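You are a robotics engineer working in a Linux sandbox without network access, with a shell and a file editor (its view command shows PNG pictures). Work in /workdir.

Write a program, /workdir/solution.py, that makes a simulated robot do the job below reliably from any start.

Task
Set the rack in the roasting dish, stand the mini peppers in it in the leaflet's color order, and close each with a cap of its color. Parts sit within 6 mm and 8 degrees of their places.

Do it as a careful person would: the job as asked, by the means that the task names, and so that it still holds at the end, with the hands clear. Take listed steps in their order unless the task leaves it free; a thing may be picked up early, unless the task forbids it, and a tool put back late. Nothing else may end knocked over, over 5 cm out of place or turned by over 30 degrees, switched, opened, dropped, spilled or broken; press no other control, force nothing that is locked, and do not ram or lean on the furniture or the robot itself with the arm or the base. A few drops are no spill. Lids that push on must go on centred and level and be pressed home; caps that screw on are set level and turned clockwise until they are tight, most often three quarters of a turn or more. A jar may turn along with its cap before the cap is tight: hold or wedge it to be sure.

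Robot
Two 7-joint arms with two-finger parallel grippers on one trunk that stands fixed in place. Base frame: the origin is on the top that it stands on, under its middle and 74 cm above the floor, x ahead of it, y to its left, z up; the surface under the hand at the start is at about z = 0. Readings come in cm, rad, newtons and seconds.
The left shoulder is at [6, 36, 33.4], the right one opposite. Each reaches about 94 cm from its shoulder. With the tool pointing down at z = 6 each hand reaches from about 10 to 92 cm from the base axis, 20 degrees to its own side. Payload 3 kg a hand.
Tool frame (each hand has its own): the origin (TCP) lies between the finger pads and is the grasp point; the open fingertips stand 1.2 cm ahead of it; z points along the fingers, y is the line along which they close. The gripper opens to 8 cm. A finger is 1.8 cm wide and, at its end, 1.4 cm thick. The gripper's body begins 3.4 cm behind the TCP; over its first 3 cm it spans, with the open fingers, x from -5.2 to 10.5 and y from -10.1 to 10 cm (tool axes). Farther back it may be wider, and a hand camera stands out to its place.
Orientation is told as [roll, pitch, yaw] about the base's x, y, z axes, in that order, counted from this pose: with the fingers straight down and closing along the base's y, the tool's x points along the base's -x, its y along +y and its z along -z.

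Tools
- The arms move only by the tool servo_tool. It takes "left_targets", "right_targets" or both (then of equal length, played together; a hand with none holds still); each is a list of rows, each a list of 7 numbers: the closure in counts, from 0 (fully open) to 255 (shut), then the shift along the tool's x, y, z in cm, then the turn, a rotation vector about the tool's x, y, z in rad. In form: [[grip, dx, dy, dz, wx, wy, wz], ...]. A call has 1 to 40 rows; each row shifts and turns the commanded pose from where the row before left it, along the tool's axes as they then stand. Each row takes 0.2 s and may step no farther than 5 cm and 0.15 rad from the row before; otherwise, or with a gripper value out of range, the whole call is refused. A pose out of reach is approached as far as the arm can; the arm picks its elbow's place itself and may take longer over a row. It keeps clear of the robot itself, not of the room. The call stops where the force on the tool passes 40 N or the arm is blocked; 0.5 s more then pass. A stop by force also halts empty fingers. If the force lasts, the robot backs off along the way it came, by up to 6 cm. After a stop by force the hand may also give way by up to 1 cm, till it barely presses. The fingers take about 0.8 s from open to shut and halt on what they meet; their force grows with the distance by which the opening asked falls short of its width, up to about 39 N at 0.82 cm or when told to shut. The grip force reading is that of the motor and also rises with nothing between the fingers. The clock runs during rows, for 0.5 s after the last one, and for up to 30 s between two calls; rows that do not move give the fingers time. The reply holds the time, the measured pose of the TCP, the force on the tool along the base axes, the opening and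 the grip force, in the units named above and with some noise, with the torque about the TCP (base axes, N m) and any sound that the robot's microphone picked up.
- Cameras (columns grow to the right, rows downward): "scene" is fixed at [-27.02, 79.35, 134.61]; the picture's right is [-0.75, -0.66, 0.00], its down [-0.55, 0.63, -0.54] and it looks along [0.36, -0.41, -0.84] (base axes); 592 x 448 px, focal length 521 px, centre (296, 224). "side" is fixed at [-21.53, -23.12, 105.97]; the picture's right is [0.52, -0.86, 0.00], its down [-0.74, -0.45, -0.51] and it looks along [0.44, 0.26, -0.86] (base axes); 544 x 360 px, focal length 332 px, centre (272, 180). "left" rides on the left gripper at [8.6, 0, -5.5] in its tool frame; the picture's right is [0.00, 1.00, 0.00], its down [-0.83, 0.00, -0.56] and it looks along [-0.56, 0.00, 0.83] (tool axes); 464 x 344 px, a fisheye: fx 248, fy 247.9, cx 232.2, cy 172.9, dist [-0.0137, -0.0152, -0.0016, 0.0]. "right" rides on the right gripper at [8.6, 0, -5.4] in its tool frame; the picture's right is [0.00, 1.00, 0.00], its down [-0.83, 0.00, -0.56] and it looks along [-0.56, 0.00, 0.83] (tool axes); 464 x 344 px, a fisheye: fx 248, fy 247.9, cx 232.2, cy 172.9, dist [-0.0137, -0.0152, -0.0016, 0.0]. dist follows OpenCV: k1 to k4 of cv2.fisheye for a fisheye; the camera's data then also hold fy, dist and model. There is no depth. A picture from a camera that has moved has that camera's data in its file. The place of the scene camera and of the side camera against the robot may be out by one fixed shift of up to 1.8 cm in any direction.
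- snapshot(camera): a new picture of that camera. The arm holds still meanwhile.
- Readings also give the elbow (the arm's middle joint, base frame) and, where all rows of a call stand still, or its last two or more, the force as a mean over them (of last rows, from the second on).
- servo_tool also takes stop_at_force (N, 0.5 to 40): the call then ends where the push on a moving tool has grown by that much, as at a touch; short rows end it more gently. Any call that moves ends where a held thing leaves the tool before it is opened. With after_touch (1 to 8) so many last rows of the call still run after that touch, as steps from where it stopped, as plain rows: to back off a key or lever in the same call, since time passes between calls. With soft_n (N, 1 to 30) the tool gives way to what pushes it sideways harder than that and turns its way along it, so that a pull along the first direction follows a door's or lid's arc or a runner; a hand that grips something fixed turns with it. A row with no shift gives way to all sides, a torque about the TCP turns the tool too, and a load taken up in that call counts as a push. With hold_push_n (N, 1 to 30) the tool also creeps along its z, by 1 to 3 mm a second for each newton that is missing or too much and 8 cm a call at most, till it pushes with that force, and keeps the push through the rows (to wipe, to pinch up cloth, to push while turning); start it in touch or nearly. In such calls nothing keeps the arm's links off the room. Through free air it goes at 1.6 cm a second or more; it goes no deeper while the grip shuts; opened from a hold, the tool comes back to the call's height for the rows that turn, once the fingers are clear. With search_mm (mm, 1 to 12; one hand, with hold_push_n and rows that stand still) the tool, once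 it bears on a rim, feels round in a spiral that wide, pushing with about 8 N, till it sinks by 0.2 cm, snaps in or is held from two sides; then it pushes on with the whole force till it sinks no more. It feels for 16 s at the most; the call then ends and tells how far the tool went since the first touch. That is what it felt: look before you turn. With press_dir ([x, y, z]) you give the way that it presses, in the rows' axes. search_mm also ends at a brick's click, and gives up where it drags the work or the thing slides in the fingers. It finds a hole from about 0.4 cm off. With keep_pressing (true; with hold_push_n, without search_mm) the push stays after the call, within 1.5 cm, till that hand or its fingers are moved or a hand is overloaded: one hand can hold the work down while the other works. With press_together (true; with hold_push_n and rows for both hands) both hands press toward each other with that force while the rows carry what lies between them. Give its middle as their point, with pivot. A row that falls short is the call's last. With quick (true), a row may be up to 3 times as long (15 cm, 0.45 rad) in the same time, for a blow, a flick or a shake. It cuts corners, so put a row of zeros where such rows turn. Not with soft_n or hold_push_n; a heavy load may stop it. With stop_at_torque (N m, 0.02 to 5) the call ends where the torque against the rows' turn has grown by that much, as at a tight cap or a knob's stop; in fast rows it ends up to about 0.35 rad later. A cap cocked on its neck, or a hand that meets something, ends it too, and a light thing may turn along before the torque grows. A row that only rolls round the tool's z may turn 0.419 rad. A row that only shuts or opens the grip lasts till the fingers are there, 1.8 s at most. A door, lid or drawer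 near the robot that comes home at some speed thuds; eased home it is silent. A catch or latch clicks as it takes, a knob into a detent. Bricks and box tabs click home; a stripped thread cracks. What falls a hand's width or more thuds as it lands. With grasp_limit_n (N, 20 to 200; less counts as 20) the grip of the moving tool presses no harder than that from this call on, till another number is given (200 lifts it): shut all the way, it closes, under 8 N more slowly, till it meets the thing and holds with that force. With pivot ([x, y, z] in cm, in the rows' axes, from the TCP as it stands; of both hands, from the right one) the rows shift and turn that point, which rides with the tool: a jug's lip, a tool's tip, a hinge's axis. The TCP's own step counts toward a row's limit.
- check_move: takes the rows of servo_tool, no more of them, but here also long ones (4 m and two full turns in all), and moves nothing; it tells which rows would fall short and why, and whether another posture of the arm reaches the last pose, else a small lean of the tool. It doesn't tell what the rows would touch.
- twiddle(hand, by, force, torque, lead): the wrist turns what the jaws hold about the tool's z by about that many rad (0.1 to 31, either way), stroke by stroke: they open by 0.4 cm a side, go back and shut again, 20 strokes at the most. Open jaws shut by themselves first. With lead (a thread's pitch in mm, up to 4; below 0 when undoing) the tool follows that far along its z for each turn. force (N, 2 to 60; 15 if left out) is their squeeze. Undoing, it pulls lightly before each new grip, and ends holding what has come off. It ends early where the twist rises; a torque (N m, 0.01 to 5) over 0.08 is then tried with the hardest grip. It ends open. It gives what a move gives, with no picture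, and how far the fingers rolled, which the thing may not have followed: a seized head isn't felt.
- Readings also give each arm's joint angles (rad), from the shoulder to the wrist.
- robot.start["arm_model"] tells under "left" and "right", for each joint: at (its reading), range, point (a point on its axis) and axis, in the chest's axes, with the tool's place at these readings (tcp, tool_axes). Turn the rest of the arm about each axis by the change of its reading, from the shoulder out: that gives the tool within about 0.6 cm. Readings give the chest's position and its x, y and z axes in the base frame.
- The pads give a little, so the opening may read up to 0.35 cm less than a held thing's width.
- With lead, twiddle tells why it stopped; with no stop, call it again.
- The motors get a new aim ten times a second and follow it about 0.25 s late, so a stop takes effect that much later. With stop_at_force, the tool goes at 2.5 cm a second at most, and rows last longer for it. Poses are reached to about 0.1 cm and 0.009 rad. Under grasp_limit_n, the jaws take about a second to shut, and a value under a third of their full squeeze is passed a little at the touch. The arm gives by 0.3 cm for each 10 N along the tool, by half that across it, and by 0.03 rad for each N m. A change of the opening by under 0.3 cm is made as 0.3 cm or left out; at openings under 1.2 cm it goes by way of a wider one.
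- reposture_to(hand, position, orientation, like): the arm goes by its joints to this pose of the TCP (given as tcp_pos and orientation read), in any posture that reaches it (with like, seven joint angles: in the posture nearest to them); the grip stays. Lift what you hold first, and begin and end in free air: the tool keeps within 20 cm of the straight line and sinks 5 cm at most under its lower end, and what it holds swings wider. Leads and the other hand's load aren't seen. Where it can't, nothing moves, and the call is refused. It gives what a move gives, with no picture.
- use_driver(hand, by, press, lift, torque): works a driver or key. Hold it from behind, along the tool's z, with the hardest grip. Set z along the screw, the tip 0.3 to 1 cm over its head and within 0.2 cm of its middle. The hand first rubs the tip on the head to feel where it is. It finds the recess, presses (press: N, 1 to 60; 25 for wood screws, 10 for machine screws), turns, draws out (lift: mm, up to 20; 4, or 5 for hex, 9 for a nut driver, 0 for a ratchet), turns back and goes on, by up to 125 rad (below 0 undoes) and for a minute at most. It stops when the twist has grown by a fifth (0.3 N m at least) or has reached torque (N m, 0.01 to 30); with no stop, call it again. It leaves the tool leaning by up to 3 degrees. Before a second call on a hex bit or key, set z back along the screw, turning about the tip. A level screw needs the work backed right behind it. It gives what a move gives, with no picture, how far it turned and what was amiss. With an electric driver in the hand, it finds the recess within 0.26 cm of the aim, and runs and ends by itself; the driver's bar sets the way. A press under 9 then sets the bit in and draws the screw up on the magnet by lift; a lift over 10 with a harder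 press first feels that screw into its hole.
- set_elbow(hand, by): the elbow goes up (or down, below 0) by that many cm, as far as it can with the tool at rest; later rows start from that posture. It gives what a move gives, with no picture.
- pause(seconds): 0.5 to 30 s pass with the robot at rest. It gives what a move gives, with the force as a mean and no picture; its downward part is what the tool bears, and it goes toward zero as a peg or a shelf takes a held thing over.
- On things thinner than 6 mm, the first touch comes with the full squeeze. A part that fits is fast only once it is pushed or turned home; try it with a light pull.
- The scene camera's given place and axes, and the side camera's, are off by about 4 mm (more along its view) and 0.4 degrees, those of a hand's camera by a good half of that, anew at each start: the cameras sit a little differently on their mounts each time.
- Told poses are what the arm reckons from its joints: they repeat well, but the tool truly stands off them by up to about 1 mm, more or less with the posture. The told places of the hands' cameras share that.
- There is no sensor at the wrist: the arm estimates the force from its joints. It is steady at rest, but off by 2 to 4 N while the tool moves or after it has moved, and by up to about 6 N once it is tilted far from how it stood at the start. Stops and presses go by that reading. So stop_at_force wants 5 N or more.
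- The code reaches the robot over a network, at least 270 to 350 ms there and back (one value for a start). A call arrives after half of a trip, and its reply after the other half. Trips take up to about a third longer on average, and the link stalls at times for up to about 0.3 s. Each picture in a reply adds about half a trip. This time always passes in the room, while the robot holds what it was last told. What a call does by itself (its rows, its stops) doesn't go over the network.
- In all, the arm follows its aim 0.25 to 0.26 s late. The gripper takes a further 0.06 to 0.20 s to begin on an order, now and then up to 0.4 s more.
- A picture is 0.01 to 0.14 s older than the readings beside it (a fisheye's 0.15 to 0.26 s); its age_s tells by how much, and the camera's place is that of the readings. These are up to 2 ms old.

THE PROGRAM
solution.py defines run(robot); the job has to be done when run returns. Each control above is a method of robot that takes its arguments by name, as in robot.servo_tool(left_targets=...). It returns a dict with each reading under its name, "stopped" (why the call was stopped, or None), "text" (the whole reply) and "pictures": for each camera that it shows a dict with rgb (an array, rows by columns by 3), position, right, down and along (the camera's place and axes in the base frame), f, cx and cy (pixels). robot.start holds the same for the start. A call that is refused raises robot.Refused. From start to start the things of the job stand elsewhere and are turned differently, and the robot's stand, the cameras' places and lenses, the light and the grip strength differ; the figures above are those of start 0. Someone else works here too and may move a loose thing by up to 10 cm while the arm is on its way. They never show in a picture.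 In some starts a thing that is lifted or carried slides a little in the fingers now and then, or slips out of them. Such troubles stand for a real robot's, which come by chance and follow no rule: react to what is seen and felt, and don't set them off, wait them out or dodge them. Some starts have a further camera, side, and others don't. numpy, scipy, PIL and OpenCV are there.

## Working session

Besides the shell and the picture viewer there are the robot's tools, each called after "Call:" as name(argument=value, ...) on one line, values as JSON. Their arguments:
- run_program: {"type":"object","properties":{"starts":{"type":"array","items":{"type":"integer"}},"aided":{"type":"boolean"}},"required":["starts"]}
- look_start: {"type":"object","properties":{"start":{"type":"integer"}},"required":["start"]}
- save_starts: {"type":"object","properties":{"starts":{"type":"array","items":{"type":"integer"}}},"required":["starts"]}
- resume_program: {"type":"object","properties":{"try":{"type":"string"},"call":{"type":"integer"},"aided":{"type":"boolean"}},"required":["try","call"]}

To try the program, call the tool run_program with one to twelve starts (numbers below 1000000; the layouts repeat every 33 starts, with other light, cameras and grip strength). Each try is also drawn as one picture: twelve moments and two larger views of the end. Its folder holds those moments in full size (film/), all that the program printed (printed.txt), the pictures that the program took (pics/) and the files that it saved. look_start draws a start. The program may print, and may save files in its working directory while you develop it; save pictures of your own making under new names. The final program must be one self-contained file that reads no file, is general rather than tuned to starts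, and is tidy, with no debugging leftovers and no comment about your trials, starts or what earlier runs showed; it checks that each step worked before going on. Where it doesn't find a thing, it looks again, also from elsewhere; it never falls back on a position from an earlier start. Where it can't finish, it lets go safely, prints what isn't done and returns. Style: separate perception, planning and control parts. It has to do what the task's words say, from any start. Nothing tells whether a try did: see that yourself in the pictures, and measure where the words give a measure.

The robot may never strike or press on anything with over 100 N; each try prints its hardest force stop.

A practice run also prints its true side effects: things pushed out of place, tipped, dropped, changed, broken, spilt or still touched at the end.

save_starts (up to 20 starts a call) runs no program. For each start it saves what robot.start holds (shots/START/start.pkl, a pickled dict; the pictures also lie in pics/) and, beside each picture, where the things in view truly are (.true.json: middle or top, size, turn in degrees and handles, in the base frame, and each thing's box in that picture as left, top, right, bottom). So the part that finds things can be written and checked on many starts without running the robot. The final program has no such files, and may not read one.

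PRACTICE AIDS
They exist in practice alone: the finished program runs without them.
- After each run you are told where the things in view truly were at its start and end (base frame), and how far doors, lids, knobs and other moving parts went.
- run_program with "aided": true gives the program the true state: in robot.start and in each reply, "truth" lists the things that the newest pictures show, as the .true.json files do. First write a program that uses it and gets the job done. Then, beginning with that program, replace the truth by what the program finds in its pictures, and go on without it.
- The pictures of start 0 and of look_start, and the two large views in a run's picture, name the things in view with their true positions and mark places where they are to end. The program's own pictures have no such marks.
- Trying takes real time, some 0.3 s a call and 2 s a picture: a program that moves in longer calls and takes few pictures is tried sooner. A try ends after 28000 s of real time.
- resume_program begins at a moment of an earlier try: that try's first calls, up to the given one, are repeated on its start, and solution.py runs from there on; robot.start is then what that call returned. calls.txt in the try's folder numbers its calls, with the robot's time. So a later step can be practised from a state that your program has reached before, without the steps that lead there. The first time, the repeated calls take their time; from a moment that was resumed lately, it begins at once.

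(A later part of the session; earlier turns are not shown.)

Call:
run_program(starts=[200,201,202,203,204,205,206,207,208,209,210], aided=true)

```text
start 200: the program ran to its end; ended at 758 s after 378 calls; force stops 0; side effects: none; picture: runs/028_start200/film.png
truly, at the start (base frame, cm): cream roasting dish middle [31.2, 24.8, 1.7], turned -89.0 degrees; steel pepper rack middle [28.4, 65.9, 2.5], turned -90.0 degrees; red mini pepper middle [15.9, -18.1, 2.8], turned -175.0 degrees; red pepper cap middle [53.8, 59.5, 2.9], turned -87.0 degrees; yellow mini pepper middle [34.4, -1.9, 3.8], turned -97.0 degrees; yellow pepper cap middle [46.3, 51.3, 2.9], turned -47.0 degrees; green mini pepper middle [31.7, -32.2, 3.8], turned -70.0 degrees; green pepper cap middle [48.9, 75.8, 2.9], turned -85.0 degrees; orange mini pepper middle [24.4, -16.3, 3.8], turned 10.0 degrees; orange pepper cap middle [56.9, 70.0, 2.9], turned -90.0 degrees; orange mini pepper middle [34.0, -13.8, 3.8], turned 9.0 degrees; orange pepper cap middle [54.2, 51.7, 2.9], turned 73.0 degrees; green mini pepper middle [23.1, -5.0, 3.8], turned 20.0 degrees; green pepper cap middle [45.9, 59.1, 2.9], turned 113.0 degrees; yellow mini pepper middle [22.7, -40.8, 2.3], turned 175.0 degrees; yellow pepper cap middle [58.7, 78.1, 2.3], turned 62.0 degrees
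truly, at the end (base frame, cm): cream roasting dish middle [31.2, 24.8, 1.7], turned -89.0 degrees; steel pepper rack middle [31.3, 24.9, 2.9], turned -89.0 degrees; red mini pepper middle [35.3, 36.9, 3.2], turned 170.0 degrees; red pepper cap middle [35.4, 36.8, 7.3], turned -110.0 degrees; yellow mini pepper middle [27.3, 20.5, 3.2], turned -136.0 degrees; yellow pepper cap middle [35.1, 29.0, 7.3], turned 179.0 degrees; green mini pepper middle [35.7, 20.8, 3.2], turned -114.0 degrees; green pepper cap middle [26.9, 28.8, 7.3], turned 55.0 degrees; orange mini pepper middle [26.8, 36.9, 3.2], turned 3.0 degrees; orange pepper cap middle [35.8, 13.1, 7.3], turned -92.0 degrees; orange mini pepper middle [35.9, 12.9, 3.2], turned -4.0 degrees; orange pepper cap middle [26.7, 36.9, 7.3], turned -9.0 degrees; green mini pepper middle [26.9, 28.7, 3.2], turned 8.0 degrees; green pepper cap middle [35.7, 20.9, 7.3], turned 14.0 degrees; yellow mini pepper middle [35.2, 29.1, 3.2], turned 158.0 degrees; yellow pepper cap middle [27.1, 20.6, 7.3], turned 120.0 degrees
#186 Trying again: the yellow pepper could not be set down there.
#378 The job is done.
cpu 91 pics 90 t 757.5

start 201: the program ran to its end; ended at 679 s after 333 calls; force stops 0; side effects: none; picture: runs/028_start201/film.png
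truly, at the start (base frame, cm): cream roasting dish middle [30.3, 18.4, 1.7], turned -83.0 degrees; steel pepper rack middle [28.5, 63.0, 2.5], turned -92.0 degrees; red mini pepper middle [24.7, -22.2, 3.8], turned -7.0 degrees; red pepper cap middle [54.0, 54.9, 2.9], turned -86.0 degrees; yellow mini pepper middle [28.8, -10.1, 3.8], turned 171.0 degrees; yellow pepper cap middle [46.6, 46.7, 2.9], turned -46.0 degrees; green mini pepper middle [44.2, -38.7, 2.3], turned 66.0 degrees; green pepper cap middle [44.8, 73.3, 2.9], turned -128.0 degrees; orange mini pepper middle [17.0, -24.9, 2.8], turned -12.0 degrees; orange pepper cap middle [53.5, 62.6, 2.9], turned 34.0 degrees; orange mini pepper middle [33.6, -19.7, 3.8], turned 10.0 degrees; orange pepper cap middle [54.5, 47.2, 2.9], turned 74.0 degrees; green mini pepper middle [16.4, -11.4, 2.8], turned -80.0 degrees; green pepper cap middle [46.1, 54.4, 2.9], turned 114.0 degrees; yellow mini pepper middle [20.8, -37.1, 3.8], turned -79.0 degrees; yellow pepper cap middle [52.8, 76.7, 2.3], turned 114.0 degrees
truly, at the end (base frame, cm): cream roasting dish middle [30.3, 18.4, 1.7], turned -83.0 degrees; steel pepper rack middle [30.2, 18.6, 2.9], turned -84.0 degrees; red mini pepper middle [33.1, 30.9, 3.2], turned -23.0 degrees; red pepper cap middle [27.3, 6.0, 7.3], turned 132.0 degrees; yellow mini pepper middle [26.3, 13.9, 3.2], turned 170.0 degrees; yellow pepper cap middle [26.4, 13.9, 7.3], turned -111.0 degrees; green mini pepper middle [25.3, 22.2, 3.2], turned 130.0 degrees; green pepper cap middle [25.4, 22.2, 7.3], turned 155.0 degrees; orange mini pepper middle [36.0, 7.1, 3.2], turned -85.0 degrees; orange pepper cap middle [36.1, 7.1, 7.3], turned -17.0 degrees; orange mini pepper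 middle [24.5, 29.8, 3.2], turned -9.0 degrees; orange pepper cap middle [24.6, 29.9, 7.3], turned 38.0 degrees; green mini pepper middle [34.9, 14.9, 3.2], turned -47.0 degrees; green pepper cap middle [34.8, 15.0, 7.3], turned -68.0 degrees; yellow mini pepper middle [33.9, 23.2, 3.2], turned 172.0 degrees; yellow pepper cap middle [34.0, 23.1, 7.3], turned 131.0 degrees
#154 Trying again: the red pepper is not where it was.
#333 The job is done.
cpu 73 pics 76 t 679.0

start 202: the program ran to its end; ended at 974 s after 472 calls; force stops 0; side effects: none; picture: runs/028_start202/film.png
truly, at the start (base frame, cm): cream roasting dish middle [32.9, 24.8, 1.7], turned -88.0 degrees; steel pepper rack middle [27.9, 65.3, 2.5], turned -90.0 degrees; red mini pepper middle [21.1, -4.4, 3.8], turned -23.0 degrees; red pepper cap middle [53.7, 60.2, 2.9], turned 129.0 degrees; yellow mini pepper middle [32.7, 1.6, 3.1], turned 157.0 degrees; yellow pepper cap middle [44.0, 51.9, 2.9], turned -50.0 degrees; green mini pepper middle [29.1, -41.2, 2.3], turned 15.0 degrees; green pepper cap middle [43.1, 75.1, 2.9], turned -153.0 degrees; orange mini pepper middle [22.3, -22.6, 3.8], turned -177.0 degrees; orange pepper cap middle [52.9, 69.1, 2.9], turned 154.0 degrees; orange mini pepper middle [33.3, -13.5, 3.8], turned 10.0 degrees; orange pepper cap middle [53.4, 49.6, 2.9], turned -85.0 degrees; green mini pepper middle [14.9, -16.3, 2.8], turned -166.0 degrees; green pepper cap middle [44.0, 59.6, 2.9], turned 110.0 degrees; yellow mini pepper middle [20.0, -40.2, 2.3], turned 179.0 degrees; yellow pepper cap middle [57.6, 79.4, 2.3], turned -166.0 degrees
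truly, at the end (base frame, cm): cream roasting dish middle [32.9, 24.8, 1.7], turned -88.0 degrees; steel pepper rack middle [32.9, 24.9, 2.9], turned -88.0 degrees; red mini pepper middle [36.7, 37.0, 3.2], turned 39.0 degrees; red pepper cap middle [28.8, 12.7, 7.3], turned 98.0 degrees; yellow mini pepper middle [28.6, 20.8, 3.2], turned -121.0 degrees; yellow pepper cap middle [28.7, 20.7, 7.3], turned -21.0 degrees; green mini pepper middle [28.4, 28.6, 3.2], turned 5.0 degrees; green pepper cap middle [28.4, 28.6, 7.3], turned 126.0 degrees; orange mini pepper middle [28.1, 36.6, 3.2], turned 155.0 degrees; orange pepper cap middle [37.3, 12.8, 7.3], turned 39.0 degrees; orange mini pepper middle [37.5, 12.9, 3.2], turned 37.0 degrees; orange pepper cap middle [28.2, 36.6, 7.3], turned -148.0 degrees; green mini pepper middle [37.2, 20.9, 3.2], turned -70.0 degrees; green pepper cap middle [37.2, 21.0, 7.3], turned 118.0 degrees; yellow mini pepper middle [37.0, 29.2, 3.2], turned 136.0 degrees; yellow pepper cap middle [36.9, 29.0, 7.3], turned -33.0 degrees
#80 Trying again: the green pepper slipped out of the fingers.
#131 Trying again: the red pepper slipped out of the fingers.
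#227 Trying again: the green pepper slipped out of the fingers.
#339 Trying again: the green cap slipped out of the fingers.
#472 The job is done.
cpu 117 pics 104 t 973.5

start 203: the program ran to its end; ended at 684 s after 327 calls; force stops 0; side effects: none; picture: runs/028_start203/film.png
truly, at the start (base frame, cm): cream roasting dish middle [26.9, 23.0, 1.7], turned -92.0 degrees; steel pepper rack middle [22.0, 65.8, 2.5], turned -80.0 degrees; red mini pepper middle [11.7, -17.8, 2.8], turned 164.0 degrees; red pepper cap middle [47.7, 59.6, 2.9], turned -89.0 degrees; yellow mini pepper middle [28.0, -4.6, 3.8], turned -64.0 degrees; yellow pepper cap middle [39.3, 48.3, 2.9], turned -4.0 degrees; green mini pepper middle [31.4, -30.0, 3.8], turned 83.0 degrees; green pepper cap middle [38.6, 79.3, 2.9], turned 74.0 degrees; orange mini pepper middle [19.7, -11.6, 3.8], turned 7.0 degrees; orange pepper cap middle [47.6, 67.4, 2.9], turned 31.0 degrees; orange mini pepper middle [28.2, -12.6, 3.8], turned 11.0 degrees; orange pepper cap middle [49.7, 51.9, 2.9], turned 136.0 degrees; green mini pepper middle [10.9, -3.9, 2.8], turned -27.0 degrees; green pepper cap middle [39.8, 59.5, 2.9], turned 111.0 degrees; yellow mini pepper middle [18.2, -32.2, 3.8], turned -39.0 degrees; yellow pepper cap middle [50.2, 78.7, 2.9], turned 125.0 degrees
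truly, at the end (base frame, cm): cream roasting dish middle [26.9, 23.0, 1.7], turned -92.0 degrees; steel pepper rack middle [26.8, 23.0, 2.9], turned -93.0 degrees; red mini pepper middle [31.5, 34.9, 3.2], turned 135.0 degrees; red pepper cap middle [31.5, 34.8, 7.3], turned 176.0 degrees; yellow mini pepper middle [22.3, 19.3, 3.2], turned 4.0 degrees; yellow pepper cap middle [31.4, 26.8, 7.3], turned -116.0 degrees; green mini pepper middle [22.8, 27.3, 3.2], turned -3.0 degrees; green pepper cap middle [22.8, 27.2, 7.3], turned -13.0 degrees; orange mini pepper middle [22.9, 35.3, 3.2], turned -45.0 degrees; orange pepper cap middle [30.6, 10.7, 7.3], turned -48.0 degrees; orange mini pepper middle [30.5, 10.8, 3.2], turned -25.0 degrees; orange pepper cap middle [23.0, 35.2, 7.3], turned -6.0 degrees; green mini pepper middle [30.9, 18.8, 3.2], turned -15.0 degrees; green pepper cap middle [30.9, 18.7, 7.3], turned 119.0 degrees; yellow mini pepper middle [31.5, 26.7, 3.2], turned -98.0 degrees; yellow pepper cap middle [22.4, 19.1, 7.3], turned 2.0 degrees
#327 The job is done.
cpu 73 pics 70 t 684.0

start 204: the program ran to its end; ended at 722 s after 354 calls; force stops 0; side effects: none; picture: runs/028_start204/film.png
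truly, at the start (base frame, cm): cream roasting dish middle [31.6, 18.9, 1.7], turned -90.0 degrees; steel pepper rack middle [27.2, 58.8, 2.5], turned -90.0 degrees; red mini pepper middle [15.9, -16.0, 2.8], turned -167.0 degrees; red pepper cap middle [52.6, 56.1, 2.9], turned -87.0 degrees; yellow mini pepper middle [44.1, -17.2, 2.3], turned -93.0 degrees; yellow pepper cap middle [45.1, 47.9, 2.9], turned -47.0 degrees; green mini pepper middle [28.3, -45.7, 2.3], turned -17.0 degrees; green pepper cap middle [42.9, 77.0, 2.4], turned -162.0 degrees; orange mini pepper middle [25.2, -20.6, 3.8], turned -164.0 degrees; orange pepper cap middle [52.2, 63.8, 2.9], turned 33.0 degrees; orange mini pepper middle [44.8, -36.6, 2.3], turned -95.0 degrees; orange pepper cap middle [53.0, 48.3, 2.9], turned 73.0 degrees; green mini pepper middle [15.9, -24.1, 2.8], turned 7.0 degrees; green pepper cap middle [44.7, 55.7, 2.9], turned 113.0 degrees; yellow mini pepper middle [21.1, -38.1, 3.8], turned 46.0 degrees; yellow pepper cap middle [55.3, 75.9, 2.9], turned 76.0 degrees
truly, at the end (base frame, cm): cream roasting dish middle [31.6, 18.9, 1.7], turned -90.0 degrees; steel pepper rack middle [31.8, 18.7, 2.9], turned -90.0 degrees; red mini pepper middle [36.1, 30.8, 3.2], turned -177.0 degrees; red pepper cap middle [36.1, 30.8, 7.3], turned -70.0 degrees; yellow mini pepper middle [27.6, 14.7, 3.2], turned -147.0 degrees; yellow pepper cap middle [36.0, 22.8, 7.3], turned -56.0 degrees; green mini pepper middle [36.2, 14.6, 3.2], turned 154.0 degrees; green pepper cap middle [27.4, 22.8, 7.3], turned -122.0 degrees; orange mini pepper middle [27.3, 30.6, 3.2], turned 118.0 degrees; orange pepper cap middle [36.1, 6.7, 7.3], turned -135.0 degrees; orange mini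 pepper middle [35.9, 6.6, 3.2], turned 47.0 degrees; orange pepper cap middle [27.3, 30.7, 7.3], turned -2.0 degrees; green mini pepper middle [27.5, 22.7, 3.2], turned -75.0 degrees; green pepper cap middle [36.1, 14.6, 7.3], turned -6.0 degrees; yellow mini pepper middle [35.9, 22.8, 3.2], turned -76.0 degrees; yellow pepper cap middle [27.5, 14.7, 7.3], turned -17.0 degrees
#354 The job is done.
cpu 74 pics 76 t 722.1

start 205: the program ran to its end; ended at 787 s after 374 calls; force stops 0; side effects: none; picture: runs/028_start205/film.png
truly, at the start (base frame, cm): cream roasting dish middle [31.6, 22.9, 1.7], turned -92.0 degrees; steel pepper rack middle [27.4, 66.5, 2.5], turned -85.0 degrees; red mini pepper middle [23.9, -13.4, 3.8], turned -57.0 degrees; red pepper cap middle [51.9, 59.6, 2.9], turned -90.0 degrees; yellow mini pepper middle [38.1, -4.6, 3.8], turned 91.0 degrees; yellow pepper cap middle [47.6, 52.2, 2.9], turned 166.0 degrees; green mini pepper middle [45.5, -30.6, 2.3], turned -82.0 degrees; green pepper cap middle [44.0, 75.2, 2.9], turned -10.0 degrees; orange mini pepper middle [14.8, -22.1, 2.3], turned -79.0 degrees; orange pepper cap middle [55.6, 66.4, 2.9], turned -99.0 degrees; orange mini pepper middle [34.7, -15.0, 3.8], turned 10.0 degrees; orange pepper cap middle [57.8, 50.9, 2.1], turned 38.0 degrees; green mini pepper middle [18.9, -4.8, 2.8], turned -17.0 degrees; green pepper cap middle [44.0, 59.6, 2.9], turned 110.0 degrees; yellow mini pepper middle [31.2, -32.5, 3.8], turned 19.0 degrees; yellow pepper cap middle [57.5, 81.2, 2.1], turned -117.0 degrees
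truly, at the end (base frame, cm): cream roasting dish middle [31.6, 22.9, 1.7], turned -92.0 degrees; steel pepper rack middle [31.5, 23.0, 2.9], turned -91.0 degrees; red mini pepper middle [26.9, 10.9, 3.2], turned -66.0 degrees; red pepper cap middle [36.2, 34.9, 7.3], turned -73.0 degrees; yellow mini pepper middle [27.3, 19.2, 3.2], turned 127.0 degrees; yellow pepper cap middle [27.2, 19.1, 7.3], turned 143.0 degrees; green mini pepper middle [27.3, 27.3, 3.2], turned 30.0 degrees; green pepper cap middle [27.2, 27.4, 7.3], turned 177.0 degrees; orange mini pepper middle [35.6, 11.1, 3.2], turned -129.0 degrees; orange pepper cap middle [27.4, 35.1, 7.3], turned -29.0 degrees; orange mini pepper middle [27.3, 35.1, 3.2], turned -29.0 degrees; orange pepper cap middle [35.7, 11.1, 7.3], turned 162.0 degrees; green mini pepper middle [35.9, 18.9, 3.2], turned 32.0 degrees; green pepper cap middle [35.8, 19.0, 7.3], turned -9.0 degrees; yellow mini pepper middle [36.0, 27.1, 3.2], turned -56.0 degrees; yellow pepper cap middle [36.1, 26.9, 7.3], turned -54.0 degrees
#281 Trying again: the green cap need not go there after all.
#374 The job is done.
cpu 84 pics 81 t 787.1

start 206: the program ran to its end; ended at 683 s after 325 calls; force stops 0; side effects: none; picture: runs/028_start206/film.png
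truly, at the start (base frame, cm): cream roasting dish middle [32.4, 17.9, 1.7], turned -87.0 degrees; steel pepper rack middle [27.3, 62.3, 2.5], turned -88.0 degrees; red mini pepper middle [15.0, -16.5, 2.8], turned 53.0 degrees; red pepper cap middle [51.9, 54.6, 2.9], turned -90.0 degrees; yellow mini pepper middle [33.1, -8.3, 3.8], turned -36.0 degrees; yellow pepper cap middle [44.0, 46.9, 2.9], turned -50.0 degrees; green mini pepper middle [37.4, -36.5, 3.8], turned 72.0 degrees; green pepper cap middle [42.4, 71.9, 2.9], turned -24.0 degrees; orange mini pepper middle [24.6, -23.5, 3.8], turned -173.0 degrees; orange pepper cap middle [54.1, 62.1, 2.9], turned 156.0 degrees; orange mini pepper middle [33.5, -18.1, 3.8], turned 11.0 degrees; orange pepper cap middle [54.6, 44.1, 2.9], turned -100.0 degrees; green mini pepper middle [21.7, -7.9, 3.8], turned -15.0 degrees; green pepper cap middle [44.0, 54.6, 2.9], turned 110.0 degrees; yellow mini pepper middle [22.6, -37.8, 3.8], turned -63.0 degrees; yellow pepper cap middle [51.2, 73.0, 2.9], turned 27.0 degrees
truly, at the end (base frame, cm): cream roasting dish middle [32.4, 17.9, 1.7], turned -87.0 degrees; steel pepper rack middle [32.6, 17.9, 2.9], turned -86.0 degrees; red mini pepper middle [36.1, 30.3, 3.2], turned 32.0 degrees; red pepper cap middle [28.9, 5.9, 7.3], turned 134.0 degrees; yellow mini pepper middle [28.5, 13.8, 3.2], turned -55.0 degrees; yellow pepper cap middle [28.5, 13.7, 7.3], turned -103.0 degrees; green mini pepper middle [28.0, 21.8, 3.2], turned 75.0 degrees; green pepper cap middle [28.0, 21.9, 7.3], turned -16.0 degrees; orange mini pepper middle [27.4, 29.4, 3.2], turned 119.0 degrees; orange pepper cap middle [27.4, 29.5, 7.3], turned 49.0 degrees; orange mini pepper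 middle [37.7, 6.4, 3.2], turned 16.0 degrees; orange pepper cap middle [37.5, 6.3, 7.3], turned 157.0 degrees; green mini pepper middle [37.0, 14.1, 3.2], turned 24.0 degrees; green pepper cap middle [36.9, 14.2, 7.3], turned 62.0 degrees; yellow mini pepper middle [36.6, 22.4, 3.2], turned 178.0 degrees; yellow pepper cap middle [36.5, 22.4, 7.3], turned 41.0 degrees
#50 Trying again: the fingers closed to 0.0 cm on the steel rack.
#325 The job is done.
cpu 78 pics 74 t 682.9

start 207: the program ran to its end; ended at 803 s after 373 calls; force stops 0; side effects: none; picture: runs/028_start207/film.png
truly, at the start (base frame, cm): cream roasting dish middle [32.5, 18.3, 1.7], turned -87.0 degrees; steel pepper rack middle [27.8, 57.6, 2.5], turned -93.0 degrees; red mini pepper middle [24.7, -18.5, 3.8], turned -90.0 degrees; red pepper cap middle [57.8, 54.0, 2.1], turned -12.0 degrees; yellow mini pepper middle [35.8, -6.9, 3.8], turned -98.0 degrees; yellow pepper cap middle [42.7, 45.5, 2.9], turned -62.0 degrees; green mini pepper middle [25.7, -26.3, 3.8], turned 84.0 degrees; green pepper cap middle [46.5, 73.1, 2.9], turned -160.0 degrees; orange mini pepper middle [16.0, -17.8, 2.8], turned -97.0 degrees; orange pepper cap middle [51.9, 62.4, 2.9], turned 30.0 degrees; orange mini pepper middle [40.2, -19.3, 2.8], turned 81.0 degrees; orange pepper cap middle [54.8, 44.7, 2.9], turned -120.0 degrees; green mini pepper middle [20.2, -7.8, 3.8], turned 165.0 degrees; green pepper cap middle [46.3, 53.8, 2.9], turned -71.0 degrees; yellow mini pepper middle [32.0, -36.6, 3.8], turned 77.0 degrees; yellow pepper cap middle [55.4, 76.1, 2.3], turned -78.0 degrees
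truly, at the end (base frame, cm): cream roasting dish middle [32.5, 18.3, 1.7], turned -87.0 degrees; steel pepper rack middle [32.5, 18.4, 2.9], turned -87.0 degrees; red mini pepper middle [28.9, 6.2, 3.2], turned -154.0 degrees; red pepper cap middle [36.3, 30.6, 7.3], turned -168.0 degrees; yellow mini pepper middle [36.6, 22.4, 3.2], turned -141.0 degrees; yellow pepper cap middle [28.5, 14.0, 7.3], turned -142.0 degrees; green mini pepper middle [28.0, 22.0, 3.2], turned 4.0 degrees; green pepper cap middle [37.1, 14.5, 7.3], turned 153.0 degrees; orange mini pepper middle [27.7, 30.2, 3.2], turned -146.0 degrees; orange pepper cap middle [37.5, 6.4, 7.3], turned -112.0 degrees; orange mini pepper middle [37.4, 6.5, 3.2], turned 111.0 degrees; orange pepper cap middle [27.7, 30.1, 7.3], turned 131.0 degrees; green mini pepper middle [36.9, 14.6, 3.2], turned 117.0 degrees; green pepper cap middle [28.0, 22.0, 7.3], turned -179.0 degrees; yellow mini pepper middle [28.3, 14.1, 3.2], turned 66.0 degrees; yellow pepper cap middle [36.6, 22.3, 7.3], turned -61.0 degrees
#110 Trying again: the yellow pepper slipped out of the fingers.
#189 Trying again: the yellow pepper clung to a finger.
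#191 Trying again: the yellow pepper slipped out of the fingers.
#373 The job is done.
cpu 95 pics 82 t 802.6

start 208: the program ran to its end; ended at 752 s after 363 calls; force stops 0; side effects: none; picture: runs/028_start208/film.png
truly, at the start (base frame, cm): cream roasting dish middle [30.3, 19.2, 1.7], turned -86.0 degrees; steel pepper rack middle [27.7, 63.3, 2.5], turned -93.0 degrees; red mini pepper middle [15.1, -26.7, 2.8], turned -178.0 degrees; red pepper cap middle [52.0, 54.6, 2.9], turned -90.0 degrees; yellow mini pepper middle [38.5, -9.0, 3.8], turned -15.0 degrees; yellow pepper cap middle [44.0, 46.9, 2.9], turned -50.0 degrees; green mini pepper middle [38.4, -41.2, 2.8], turned -120.0 degrees; green pepper cap middle [48.1, 76.1, 2.3], turned -23.0 degrees; orange mini pepper middle [24.7, -22.6, 3.8], turned 14.0 degrees; orange pepper cap middle [55.5, 61.9, 2.9], turned 164.0 degrees; orange mini pepper middle [33.7, -18.6, 3.8], turned 8.0 degrees; orange pepper cap middle [55.3, 43.5, 2.9], turned 166.0 degrees; green mini pepper middle [14.9, -11.7, 2.8], turned 1.0 degrees; green pepper cap middle [44.0, 54.6, 2.9], turned 110.0 degrees; yellow mini pepper middle [22.6, -36.5, 3.8], turned 13.0 degrees; yellow pepper cap middle [57.6, 70.2, 2.3], turned -165.0 degrees
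truly, at the end (base frame, cm): cream roasting dish middle [30.3, 19.2, 1.7], turned -86.0 degrees; steel pepper rack middle [30.4, 19.2, 2.9], turned -86.0 degrees; red mini pepper middle [33.8, 31.2, 3.2], turned 177.0 degrees; red pepper cap middle [26.6, 7.1, 7.3], turned 124.0 degrees; yellow mini pepper middle [26.3, 15.1, 3.2], turned 23.0 degrees; yellow pepper cap middle [26.4, 15.0, 7.3], turned -118.0 degrees; green mini pepper middle [25.9, 22.8, 3.2], turned -129.0 degrees; green pepper cap middle [34.7, 15.5, 7.3], turned -81.0 degrees; orange mini pepper middle [25.4, 30.9, 3.2], turned -13.0 degrees; orange pepper cap middle [35.3, 7.5, 7.3], turned 56.0 degrees; orange mini pepper middle [35.5, 7.6, 3.2], turned 27.0 degrees; orange pepper cap middle [25.3, 31.0, 7.3], turned 52.0 degrees; green mini pepper middle [34.8, 15.5, 3.2], turned 33.0 degrees; green pepper cap middle [25.9, 22.8, 7.3], turned 33.0 degrees; yellow mini pepper middle [34.6, 23.5, 3.2], turned -127.0 degrees; yellow pepper cap middle [34.5, 23.6, 7.3], turned -22.0 degrees
#64 Trying again: a finger touched something on its way to the orange pepper.
#144 Trying again: the yellow pepper slipped out of the fingers.
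#363 The job is done.
cpu 76 pics 77 t 752.0

start 209: the program ran to its end; ended at 802 s after 396 calls; force stops 0; side effects: none; picture: runs/028_start209/film.png
truly, at the start (base frame, cm): cream roasting dish middle [32.0, 19.1, 1.7], turned -95.0 degrees; steel pepper rack middle [27.6, 60.1, 2.5], turned -88.0 degrees; red mini pepper middle [23.7, -16.3, 3.8], turned -12.0 degrees; red pepper cap middle [52.9, 54.7, 2.9], turned -163.0 degrees; yellow mini pepper middle [35.2, -7.3, 3.8], turned -117.0 degrees; yellow pepper cap middle [44.0, 46.9, 2.9], turned -50.0 degrees; green mini pepper middle [45.1, -38.4, 2.3], turned 94.0 degrees; green pepper cap middle [46.8, 70.7, 2.9], turned -50.0 degrees; orange mini pepper middle [24.7, -26.5, 3.8], turned -15.0 degrees; orange pepper cap middle [54.6, 65.0, 2.9], turned 11.0 degrees; orange mini pepper middle [33.3, -18.5, 3.8], turned 10.0 degrees; orange pepper cap middle [52.0, 45.1, 2.9], turned 162.0 degrees; green mini pepper middle [20.1, -7.7, 3.8], turned 109.0 degrees; green pepper cap middle [44.0, 54.6, 2.9], turned 110.0 degrees; yellow mini pepper middle [19.9, -41.7, 2.8], turned -148.0 degrees; yellow pepper cap middle [57.8, 76.0, 2.1], turned 77.0 degrees
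truly, at the end (base frame, cm): cream roasting dish middle [32.0, 19.1, 1.7], turned -95.0 degrees; steel pepper rack middle [31.9, 18.9, 2.9], turned -95.0 degrees; red mini pepper middle [37.3, 30.7, 3.2], turned 17.0 degrees; red pepper cap middle [26.9, 7.4, 7.3], turned 113.0 degrees; yellow mini pepper middle [36.7, 22.7, 3.2], turned -130.0 degrees; yellow pepper cap middle [36.7, 22.7, 7.3], turned -80.0 degrees; green mini pepper middle [36.0, 14.8, 3.2], turned -98.0 degrees; green pepper cap middle [35.9, 14.8, 7.3], turned -130.0 degrees; orange mini pepper middle [28.6, 31.1, 3.2], turned -56.0 degrees; orange pepper cap middle [28.7, 31.2, 7.3], turned -170.0 degrees; orange mini pepper middle [35.3, 6.8, 3.2], turned -13.0 degrees; orange pepper cap middle [35.2, 6.9, 7.3], turned 29.0 degrees; green mini pepper middle [28.1, 23.2, 3.2], turned -162.0 degrees; green pepper cap middle [28.1, 23.3, 7.3], turned -172.0 degrees; yellow mini pepper middle [27.3, 15.1, 3.2], turned -147.0 degrees; yellow pepper cap middle [27.3, 15.2, 7.3], turned 134.0 degrees
#360 Trying again: the yellow cap need not go there after all.
#380 Trying again: the orange cap need not go there after all.
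#382 Trying again: the green cap need not go there after all.
#396 The job is done.
cpu 80 pics 88 t 802.2

start 210: the program ran to its end; ended at 920 s after 450 calls; force stops 0; side effects: none; picture: runs/028_start210/film.png
truly, at the start (base frame, cm): cream roasting dish middle [31.4, 15.9, 1.7], turned -89.0 degrees; steel pepper rack middle [27.6, 56.1, 2.5], turned -84.0 degrees; red mini pepper middle [17.3, -8.1, 2.8], turned -91.0 degrees; red pepper cap middle [52.9, 53.5, 2.9], turned -91.0 degrees; yellow mini pepper middle [28.4, -8.8, 3.8], turned 6.0 degrees; yellow pepper cap middle [44.8, 46.0, 2.9], turned -51.0 degrees; green mini pepper middle [34.9, -46.1, 2.3], turned -174.0 degrees; green pepper cap middle [45.4, 69.2, 2.9], turned -11.0 degrees; orange mini pepper middle [24.7, -26.5, 3.8], turned -15.0 degrees; orange pepper cap middle [55.4, 62.5, 2.9], turned -92.0 degrees; orange mini pepper middle [37.0, -18.3, 3.8], turned 10.0 degrees; orange pepper cap middle [52.7, 45.8, 2.9], turned 69.0 degrees; green mini pepper middle [16.1, -22.2, 2.8], turned -62.0 degrees; green pepper cap middle [45.0, 53.7, 2.9], turned 109.0 degrees; yellow mini pepper middle [21.4, -36.6, 3.8], turned 21.0 degrees; yellow pepper cap middle [55.9, 75.1, 2.1], turned -56.0 degrees
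truly, at the end (base frame, cm): cream roasting dish middle [31.4, 15.9, 1.7], turned -89.0 degrees; steel pepper rack middle [31.4, 15.8, 2.9], turned -90.0 degrees; red mini pepper middle [27.2, 3.8, 3.2], turned -115.0 degrees; red pepper cap middle [27.2, 3.8, 7.3], turned -178.0 degrees; yellow mini pepper middle [35.8, 20.0, 3.2], turned 17.0 degrees; yellow pepper cap middle [27.3, 11.9, 7.3], turned -124.0 degrees; green mini pepper middle [35.8, 11.9, 3.2], turned -32.0 degrees; green pepper cap middle [35.7, 12.1, 7.3], turned -101.0 degrees; orange mini pepper middle [27.0, 27.6, 3.2], turned -72.0 degrees; orange pepper cap middle [27.1, 27.7, 7.3], turned 167.0 degrees; orange mini pepper middle [35.9, 4.1, 3.2], turned 35.0 degrees; orange pepper cap middle [36.0, 4.1, 7.3], turned -10.0 degrees; green mini pepper middle [27.1, 20.0, 3.2], turned 172.0 degrees; green pepper cap middle [27.3, 20.0, 7.3], turned 56.0 degrees; yellow mini pepper middle [27.4, 11.8, 3.2], turned 16.0 degrees; yellow pepper cap middle [35.7, 20.1, 7.3], turned -147.0 degrees
#229 Trying again: the green cap need not go there after all.
#366 Trying again: the red cap need not go there after all.
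#398 Trying again: the orange cap need not go there after all.
#400 Trying again: the red cap need not go there after all.
#417 Trying again: the orange cap need not go there after all.
#450 Not in place: yellow cap 3, red cap 4.
cpu 93 pics 99 t 920.0
```

```bash
cd /workdir; (cd dev; OMP_NUM_THREADS=1 python3 judge.py $(cd ..; ls -d runs/028*) | cut -c1-210); grep -v "^#[0-9]* t[0-9]* c[0-9]*    \(repos\|servo\)" runs/028_start210/trace.txt | awk -F' ' '{n=substr($1,2)+0; if (n>=355 || $1 !~ /^#/) print}' | grep -v "plan_place\|TEXT" | tail -75 | cut -c1-200
```

```text
028_start200 rack [-0.1  0.1] 0.3 | n 7 7 pepper/rack 0.11/0.38 /dish 0.19/0.41 | cap/pepper 0.14/0.22 /rack 0.12/0.42 /dish 0.17/0.36 z [3.2, 7.3] tilt 0 dish err [-0.14 -0.11]
028_start201 rack [-0.21 -0.07] -0.9 | n 7 7 pepper/rack 0.21/0.25 /dish 0.20/0.44 | cap/pepper 0.12/0.14 /rack 0.17/0.28 /dish 0.19/0.40 z [3.2, 7.3] tilt 0 dish err [-0.12 -0.08]
028_start202 rack [-0.1  0. ] 0.0 | n 7 7 pepper/rack 0.17/0.19 /dish 0.13/0.27 | cap/pepper 0.12/0.22 /rack 0.17/0.38 /dish 0.14/0.32 z [3.2, 7.3] tilt 0 dish err [-0.09 -0.11]
028_start203 rack [ 0.  -0.1] -0.8 | n 7 7 pepper/rack 0.10/0.29 /dish 0.19/0.24 | cap/pepper 0.14/0.22 /rack 0.16/0.26 /dish 0.10/0.19 z [3.2, 7.3] tilt 0 dish err [0.01 0.12]
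028_start204 rack [0.2 0.2] -0.3 | n 7 7 pepper/rack 0.15/0.33 /dish 0.29/0.42 | cap/pepper 0.10/0.22 /rack 0.15/0.31 /dish 0.22/0.36 z [3.2, 7.3] tilt 0 dish err [-0.01  0.08]
028_start205 rack [-0.1 -0.1] 0.3 | n 7 7 pepper/rack 0.20/0.23 /dish 0.30/0.35 | cap/pepper 0.14/0.22 /rack 0.13/0.32 /dish 0.22/0.44 z [3.2, 7.3] tilt 0 dish err [-0.19 -0.01]
028_start206 rack [0.01 0.2 ] 0.3 | n 7 7 pepper/rack 0.19/0.22 /dish 0.22/0.35 | cap/pepper 0.10/0.22 /rack 0.25/0.34 /dish 0.16/0.30 z [3.2, 7.3] tilt 0 dish err [-0.12 -0.05]
028_start207 rack [-0.1  0. ] 0.6 | n 7 7 pepper/rack 0.15/0.24 /dish 0.10/0.16 | cap/pepper 0.12/0.22 /rack 0.18/0.34 /dish 0.13/0.20 z [3.2, 7.3] tilt 0 dish err [0.   0.19]
028_start208 rack [0.01 0.1 ] -0.0 | n 7 7 pepper/rack 0.15/0.28 /dish 0.17/0.27 | cap/pepper 0.14/0.22 /rack 0.15/0.32 /dish 0.15/0.24 z [3.2, 7.3] tilt 0 dish err [-0.15 -0.05]
028_start209 rack [ 0.21 -0.08] -0.1 | n 7 7 pepper/rack 0.23/0.28 /dish 0.10/0.37 | cap/pepper 0.10/0.14 /rack 0.25/0.32 /dish 0.16/0.28 z [3.2, 7.3] tilt 0 dish err [-0.12 -0.09]
028_start210 rack [ 0.1 -0. ] -0.5 | n 7 7 pepper/rack 0.21/0.31 /dish 0.16/0.25 | cap/pepper 0.14/0.22 /rack 0.28/0.36 /dish 0.16/0.30 z [3.2, 7.3] tilt 0 dish err [0.05 0.17]
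   yellow pepper c[21.6, -36.32, 4.12] tilt3 s0.99 v3
   red pepper c[17.41, -7.96, 2.87] tilt2 s0.98 v3
   yellow pepper c[28.45, -8.68, 3.85] tilt1 s0.98 v3
   green pepper c[35.0, -45.97, 2.51] tilt84 s1.00 v2
   red pepper c[33.28, -26.35, 4.04] tilt2 s0.98 v3
   orange pepper c[36.99, -18.16, 3.8] tilt3 s0.98 v3
   green pepper c[16.25, -22.08, 3.14] tilt2 s0.98 v3
   orange pepper c[24.85, -26.3, 3.86] tilt3 s0.98 v3
   yellow cap c[44.72, 46.05, 2.3] tilt3 s0.99 v3
   orange cap c[52.62, 45.87, 2.2] tilt2 s0.99 v3
   red cap c[52.83, 53.59, 2.17] tilt1 s0.99 v3
   green cap c[45.02, 53.72, 2.09] tilt3 s0.99 v3
   red cap c[45.16, 61.55, 2.23] tilt1 s0.99 v3
   green cap c[45.44, 69.26, 2.13] tilt5 s0.99 v3
   orange cap c[55.3, 62.59, 2.25] tilt3 s0.99 v3
   yellow cap c[55.82, 75.04, 1.39] tilt4 s0.98 v3
   yellow pepper c[12.16, 97.34, 2.49] tilt85 s0.80 v1 UNPROVEN
#355 t729 c82 take_in -> pic77 9P 7C dish[31.61, 15.85, -88.93] rack[31.59, 15.86, 0.4, -89.69] LOAD orange cap c[27.17, 27.82, 15.44] tilt6 s0.95 v1 intool[0.02, 0.0, 2.08]
#357 t736 c82 release orange cap c[27.15, 27.72, 6.88] tilt0 s0.95 v1
#360 t739 c82 take_in -> pic78 9P 8C dish[31.64, 15.87, -89.0] rack[31.59, 15.86, 0.4, -89.69]
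#360 t739 c83 next_move -> red cap hole 3 cost 4.3
#366 t751 c83 take_in -> pic79 9P 8C dish[31.36, 16.05, -89.11] rack[31.59, 15.86, 0.4, -89.69]
#366 t751 c83 PRINT Trying again: the red cap need not go there after all.
#366 t751 c84 next_move -> orange cap hole 7 cost 5.8
#368 t754 c84 take_in -> pic80 9P 8C dish[31.35, 16.0, -89.21] rack[31.59, 15.86, 0.4, -89.69]
#368 t754 c84 take orange cap c[26.82, 27.78, 6.6] tilt16 s0.97 v3 | left tcp[27.0, 27.7, 7.6] z[-0.53, 0.24, -0.81] cost1.0 | left tcp[27.0, 27.8, 7.5] z[-0.31, 0.14, -0.94] cost3.8
#374 t766 c84 take_in -> pic81 9P 7C dish[31.39, 16.04, -89.24] rack[31.59, 15.86, 0.4, -89.69] LOAD orange cap c[27.13, 27.85, 15.6] tilt6 s0.95 v1 intool[-0.91, 0.02, 2.02]
#376 t772 c84 release orange cap c[27.0, 27.88, 6.8] tilt0 s0.95 v1
#379 t775 c85 take_in -> pic82 9P 8C dish[31.37, 16.06, -89.25] rack[31.59, 15.86, 0.4, -89.69]
#392 t803 c85 take_in -> pic85 9P 8C dish[31.35, 16.05, -89.18] rack[31.59, 15.86, 0.4, -89.69]
#392 t803 c86 next_move -> orange cap hole 7 cost 6.3
#398 t816 c86 take_in -> pic86 9P 8C dish[31.59, 15.86, -89.07] rack[31.59, 15.86, 0.4, -89.69]
#398 t816 c86 PRINT Trying again: the orange cap need not go there after all.
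#398 t816 c87 next_move -> red cap hole 3 cost 4.7
#400 t818 c87 take_in -> pic87 9P 8C dish[31.68, 15.83, -89.14] rack[31.59, 15.86, 0.4, -89.69]
#400 t818 c87 PRINT Trying again: the red cap need not go there after all.
#414 t846 c88 take_in -> pic90 9P 8C dish[31.38, 16.07, -89.15] rack[31.59, 15.86, 0.4, -89.69]
#414 t846 c89 next_move -> orange cap hole 7 cost 6.4
#417 t851 c89 take_in -> pic91 9P 8C dish[31.37, 16.07, -89.22] rack[31.59, 15.86, 0.4, -89.69]
#417 t851 c89 PRINT Trying again: the orange cap need not go there after all.
#417 t851 c90 next_move -> green cap hole 6 cost 5.0
#419 t853 c90 take_in -> pic92 9P 8C dish[31.39, 16.07, -89.16] rack[31.59, 15.86, 0.4, -89.69]
#419 t853 c90 take green cap c[26.9, 20.18, 6.6] tilt16 s0.96 v3 | left tcp[27.1, 20.1, 7.6] z[-0.5, 0.3, -0.81] cost1.9 | left tcp[27.1, 20.0, 7.5] z[-0.28, 0.2, -0.94] cost1.3
#425 t866 c90 take_in -> pic93 9P 7C dish[31.33, 16.08, -89.22] rack[31.59, 15.86, 0.4, -89.69] LOAD green cap c[27.38, 20.01, 15.52] tilt5 s0.96 v1 intool[-0.93, 0.01, 1.93]
#427 t872 c90 release green cap c[27.11, 19.96, 6.9] tilt0 s0.96 v1
#430 t875 c91 take_in -> pic94 9P 8C dish[31.37, 16.13, -89.17] rack[31.59, 15.86, 0.4, -89.69]
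#444 t904 c91 take_in -> pic97 9P 8C dish[31.37, 16.08, -89.15] rack[31.59, 15.86, 0.4, -89.69]
#444 t904 c92 next_move -> orange cap hole 7 cost 6.6
#448 t913 c92 take_in -> pic98 9P 8C dish[31.58, 15.85, -89.19] rack[31.59, 15.86, 0.4, -89.69]
#448 t913 c92 stand_back 
   yellow pepper c[12.16, 97.34, 2.49] tilt85 s0.80 v1 UNPROVEN
   orange pepper c[26.97, 27.77, 3.3] tilt0 s0.97 v3
   green pepper c[27.08, 20.11, 3.3] tilt0 s0.99 v2
   red pepper c[35.38, 28.06, 3.3] tilt0 s0.92 v3
   yellow pepper c[27.31, 11.91, 3.3] tilt0 s0.99 v3
   yellow pepper c[35.67, 20.1, 3.31] tilt0 s0.99 v3
   red pepper c[27.03, 3.93, 3.31] tilt0 s0.83 v3
   orange pepper c[35.79, 4.23, 3.3] tilt0 s0.91 v3
   green pepper c[35.66, 12.04, 3.31] tilt0 s0.99 v3
   red cap c[35.54, 28.1, 6.6] tilt16 s0.98 v3
   yellow cap c[27.3, 12.15, 6.59] tilt1 s0.95 v3
   yellow cap c[35.71, 20.2, 6.6] tilt16 s0.97 v3
   green cap c[35.73, 12.27, 6.55] tilt0 s0.98 v3
   red cap c[27.2, 3.94, 6.5] tilt1 s0.96 v3
   orange cap c[36.01, 4.3, 6.52] tilt1 s0.95 v3
   orange cap c[27.2, 27.76, 6.65] tilt2 s0.95 v3
   green cap c[27.35, 20.0, 6.62] tilt1 s0.97 v3
#450 t920 c92 PRINT Not in place: yellow cap 3, red cap 4.
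```

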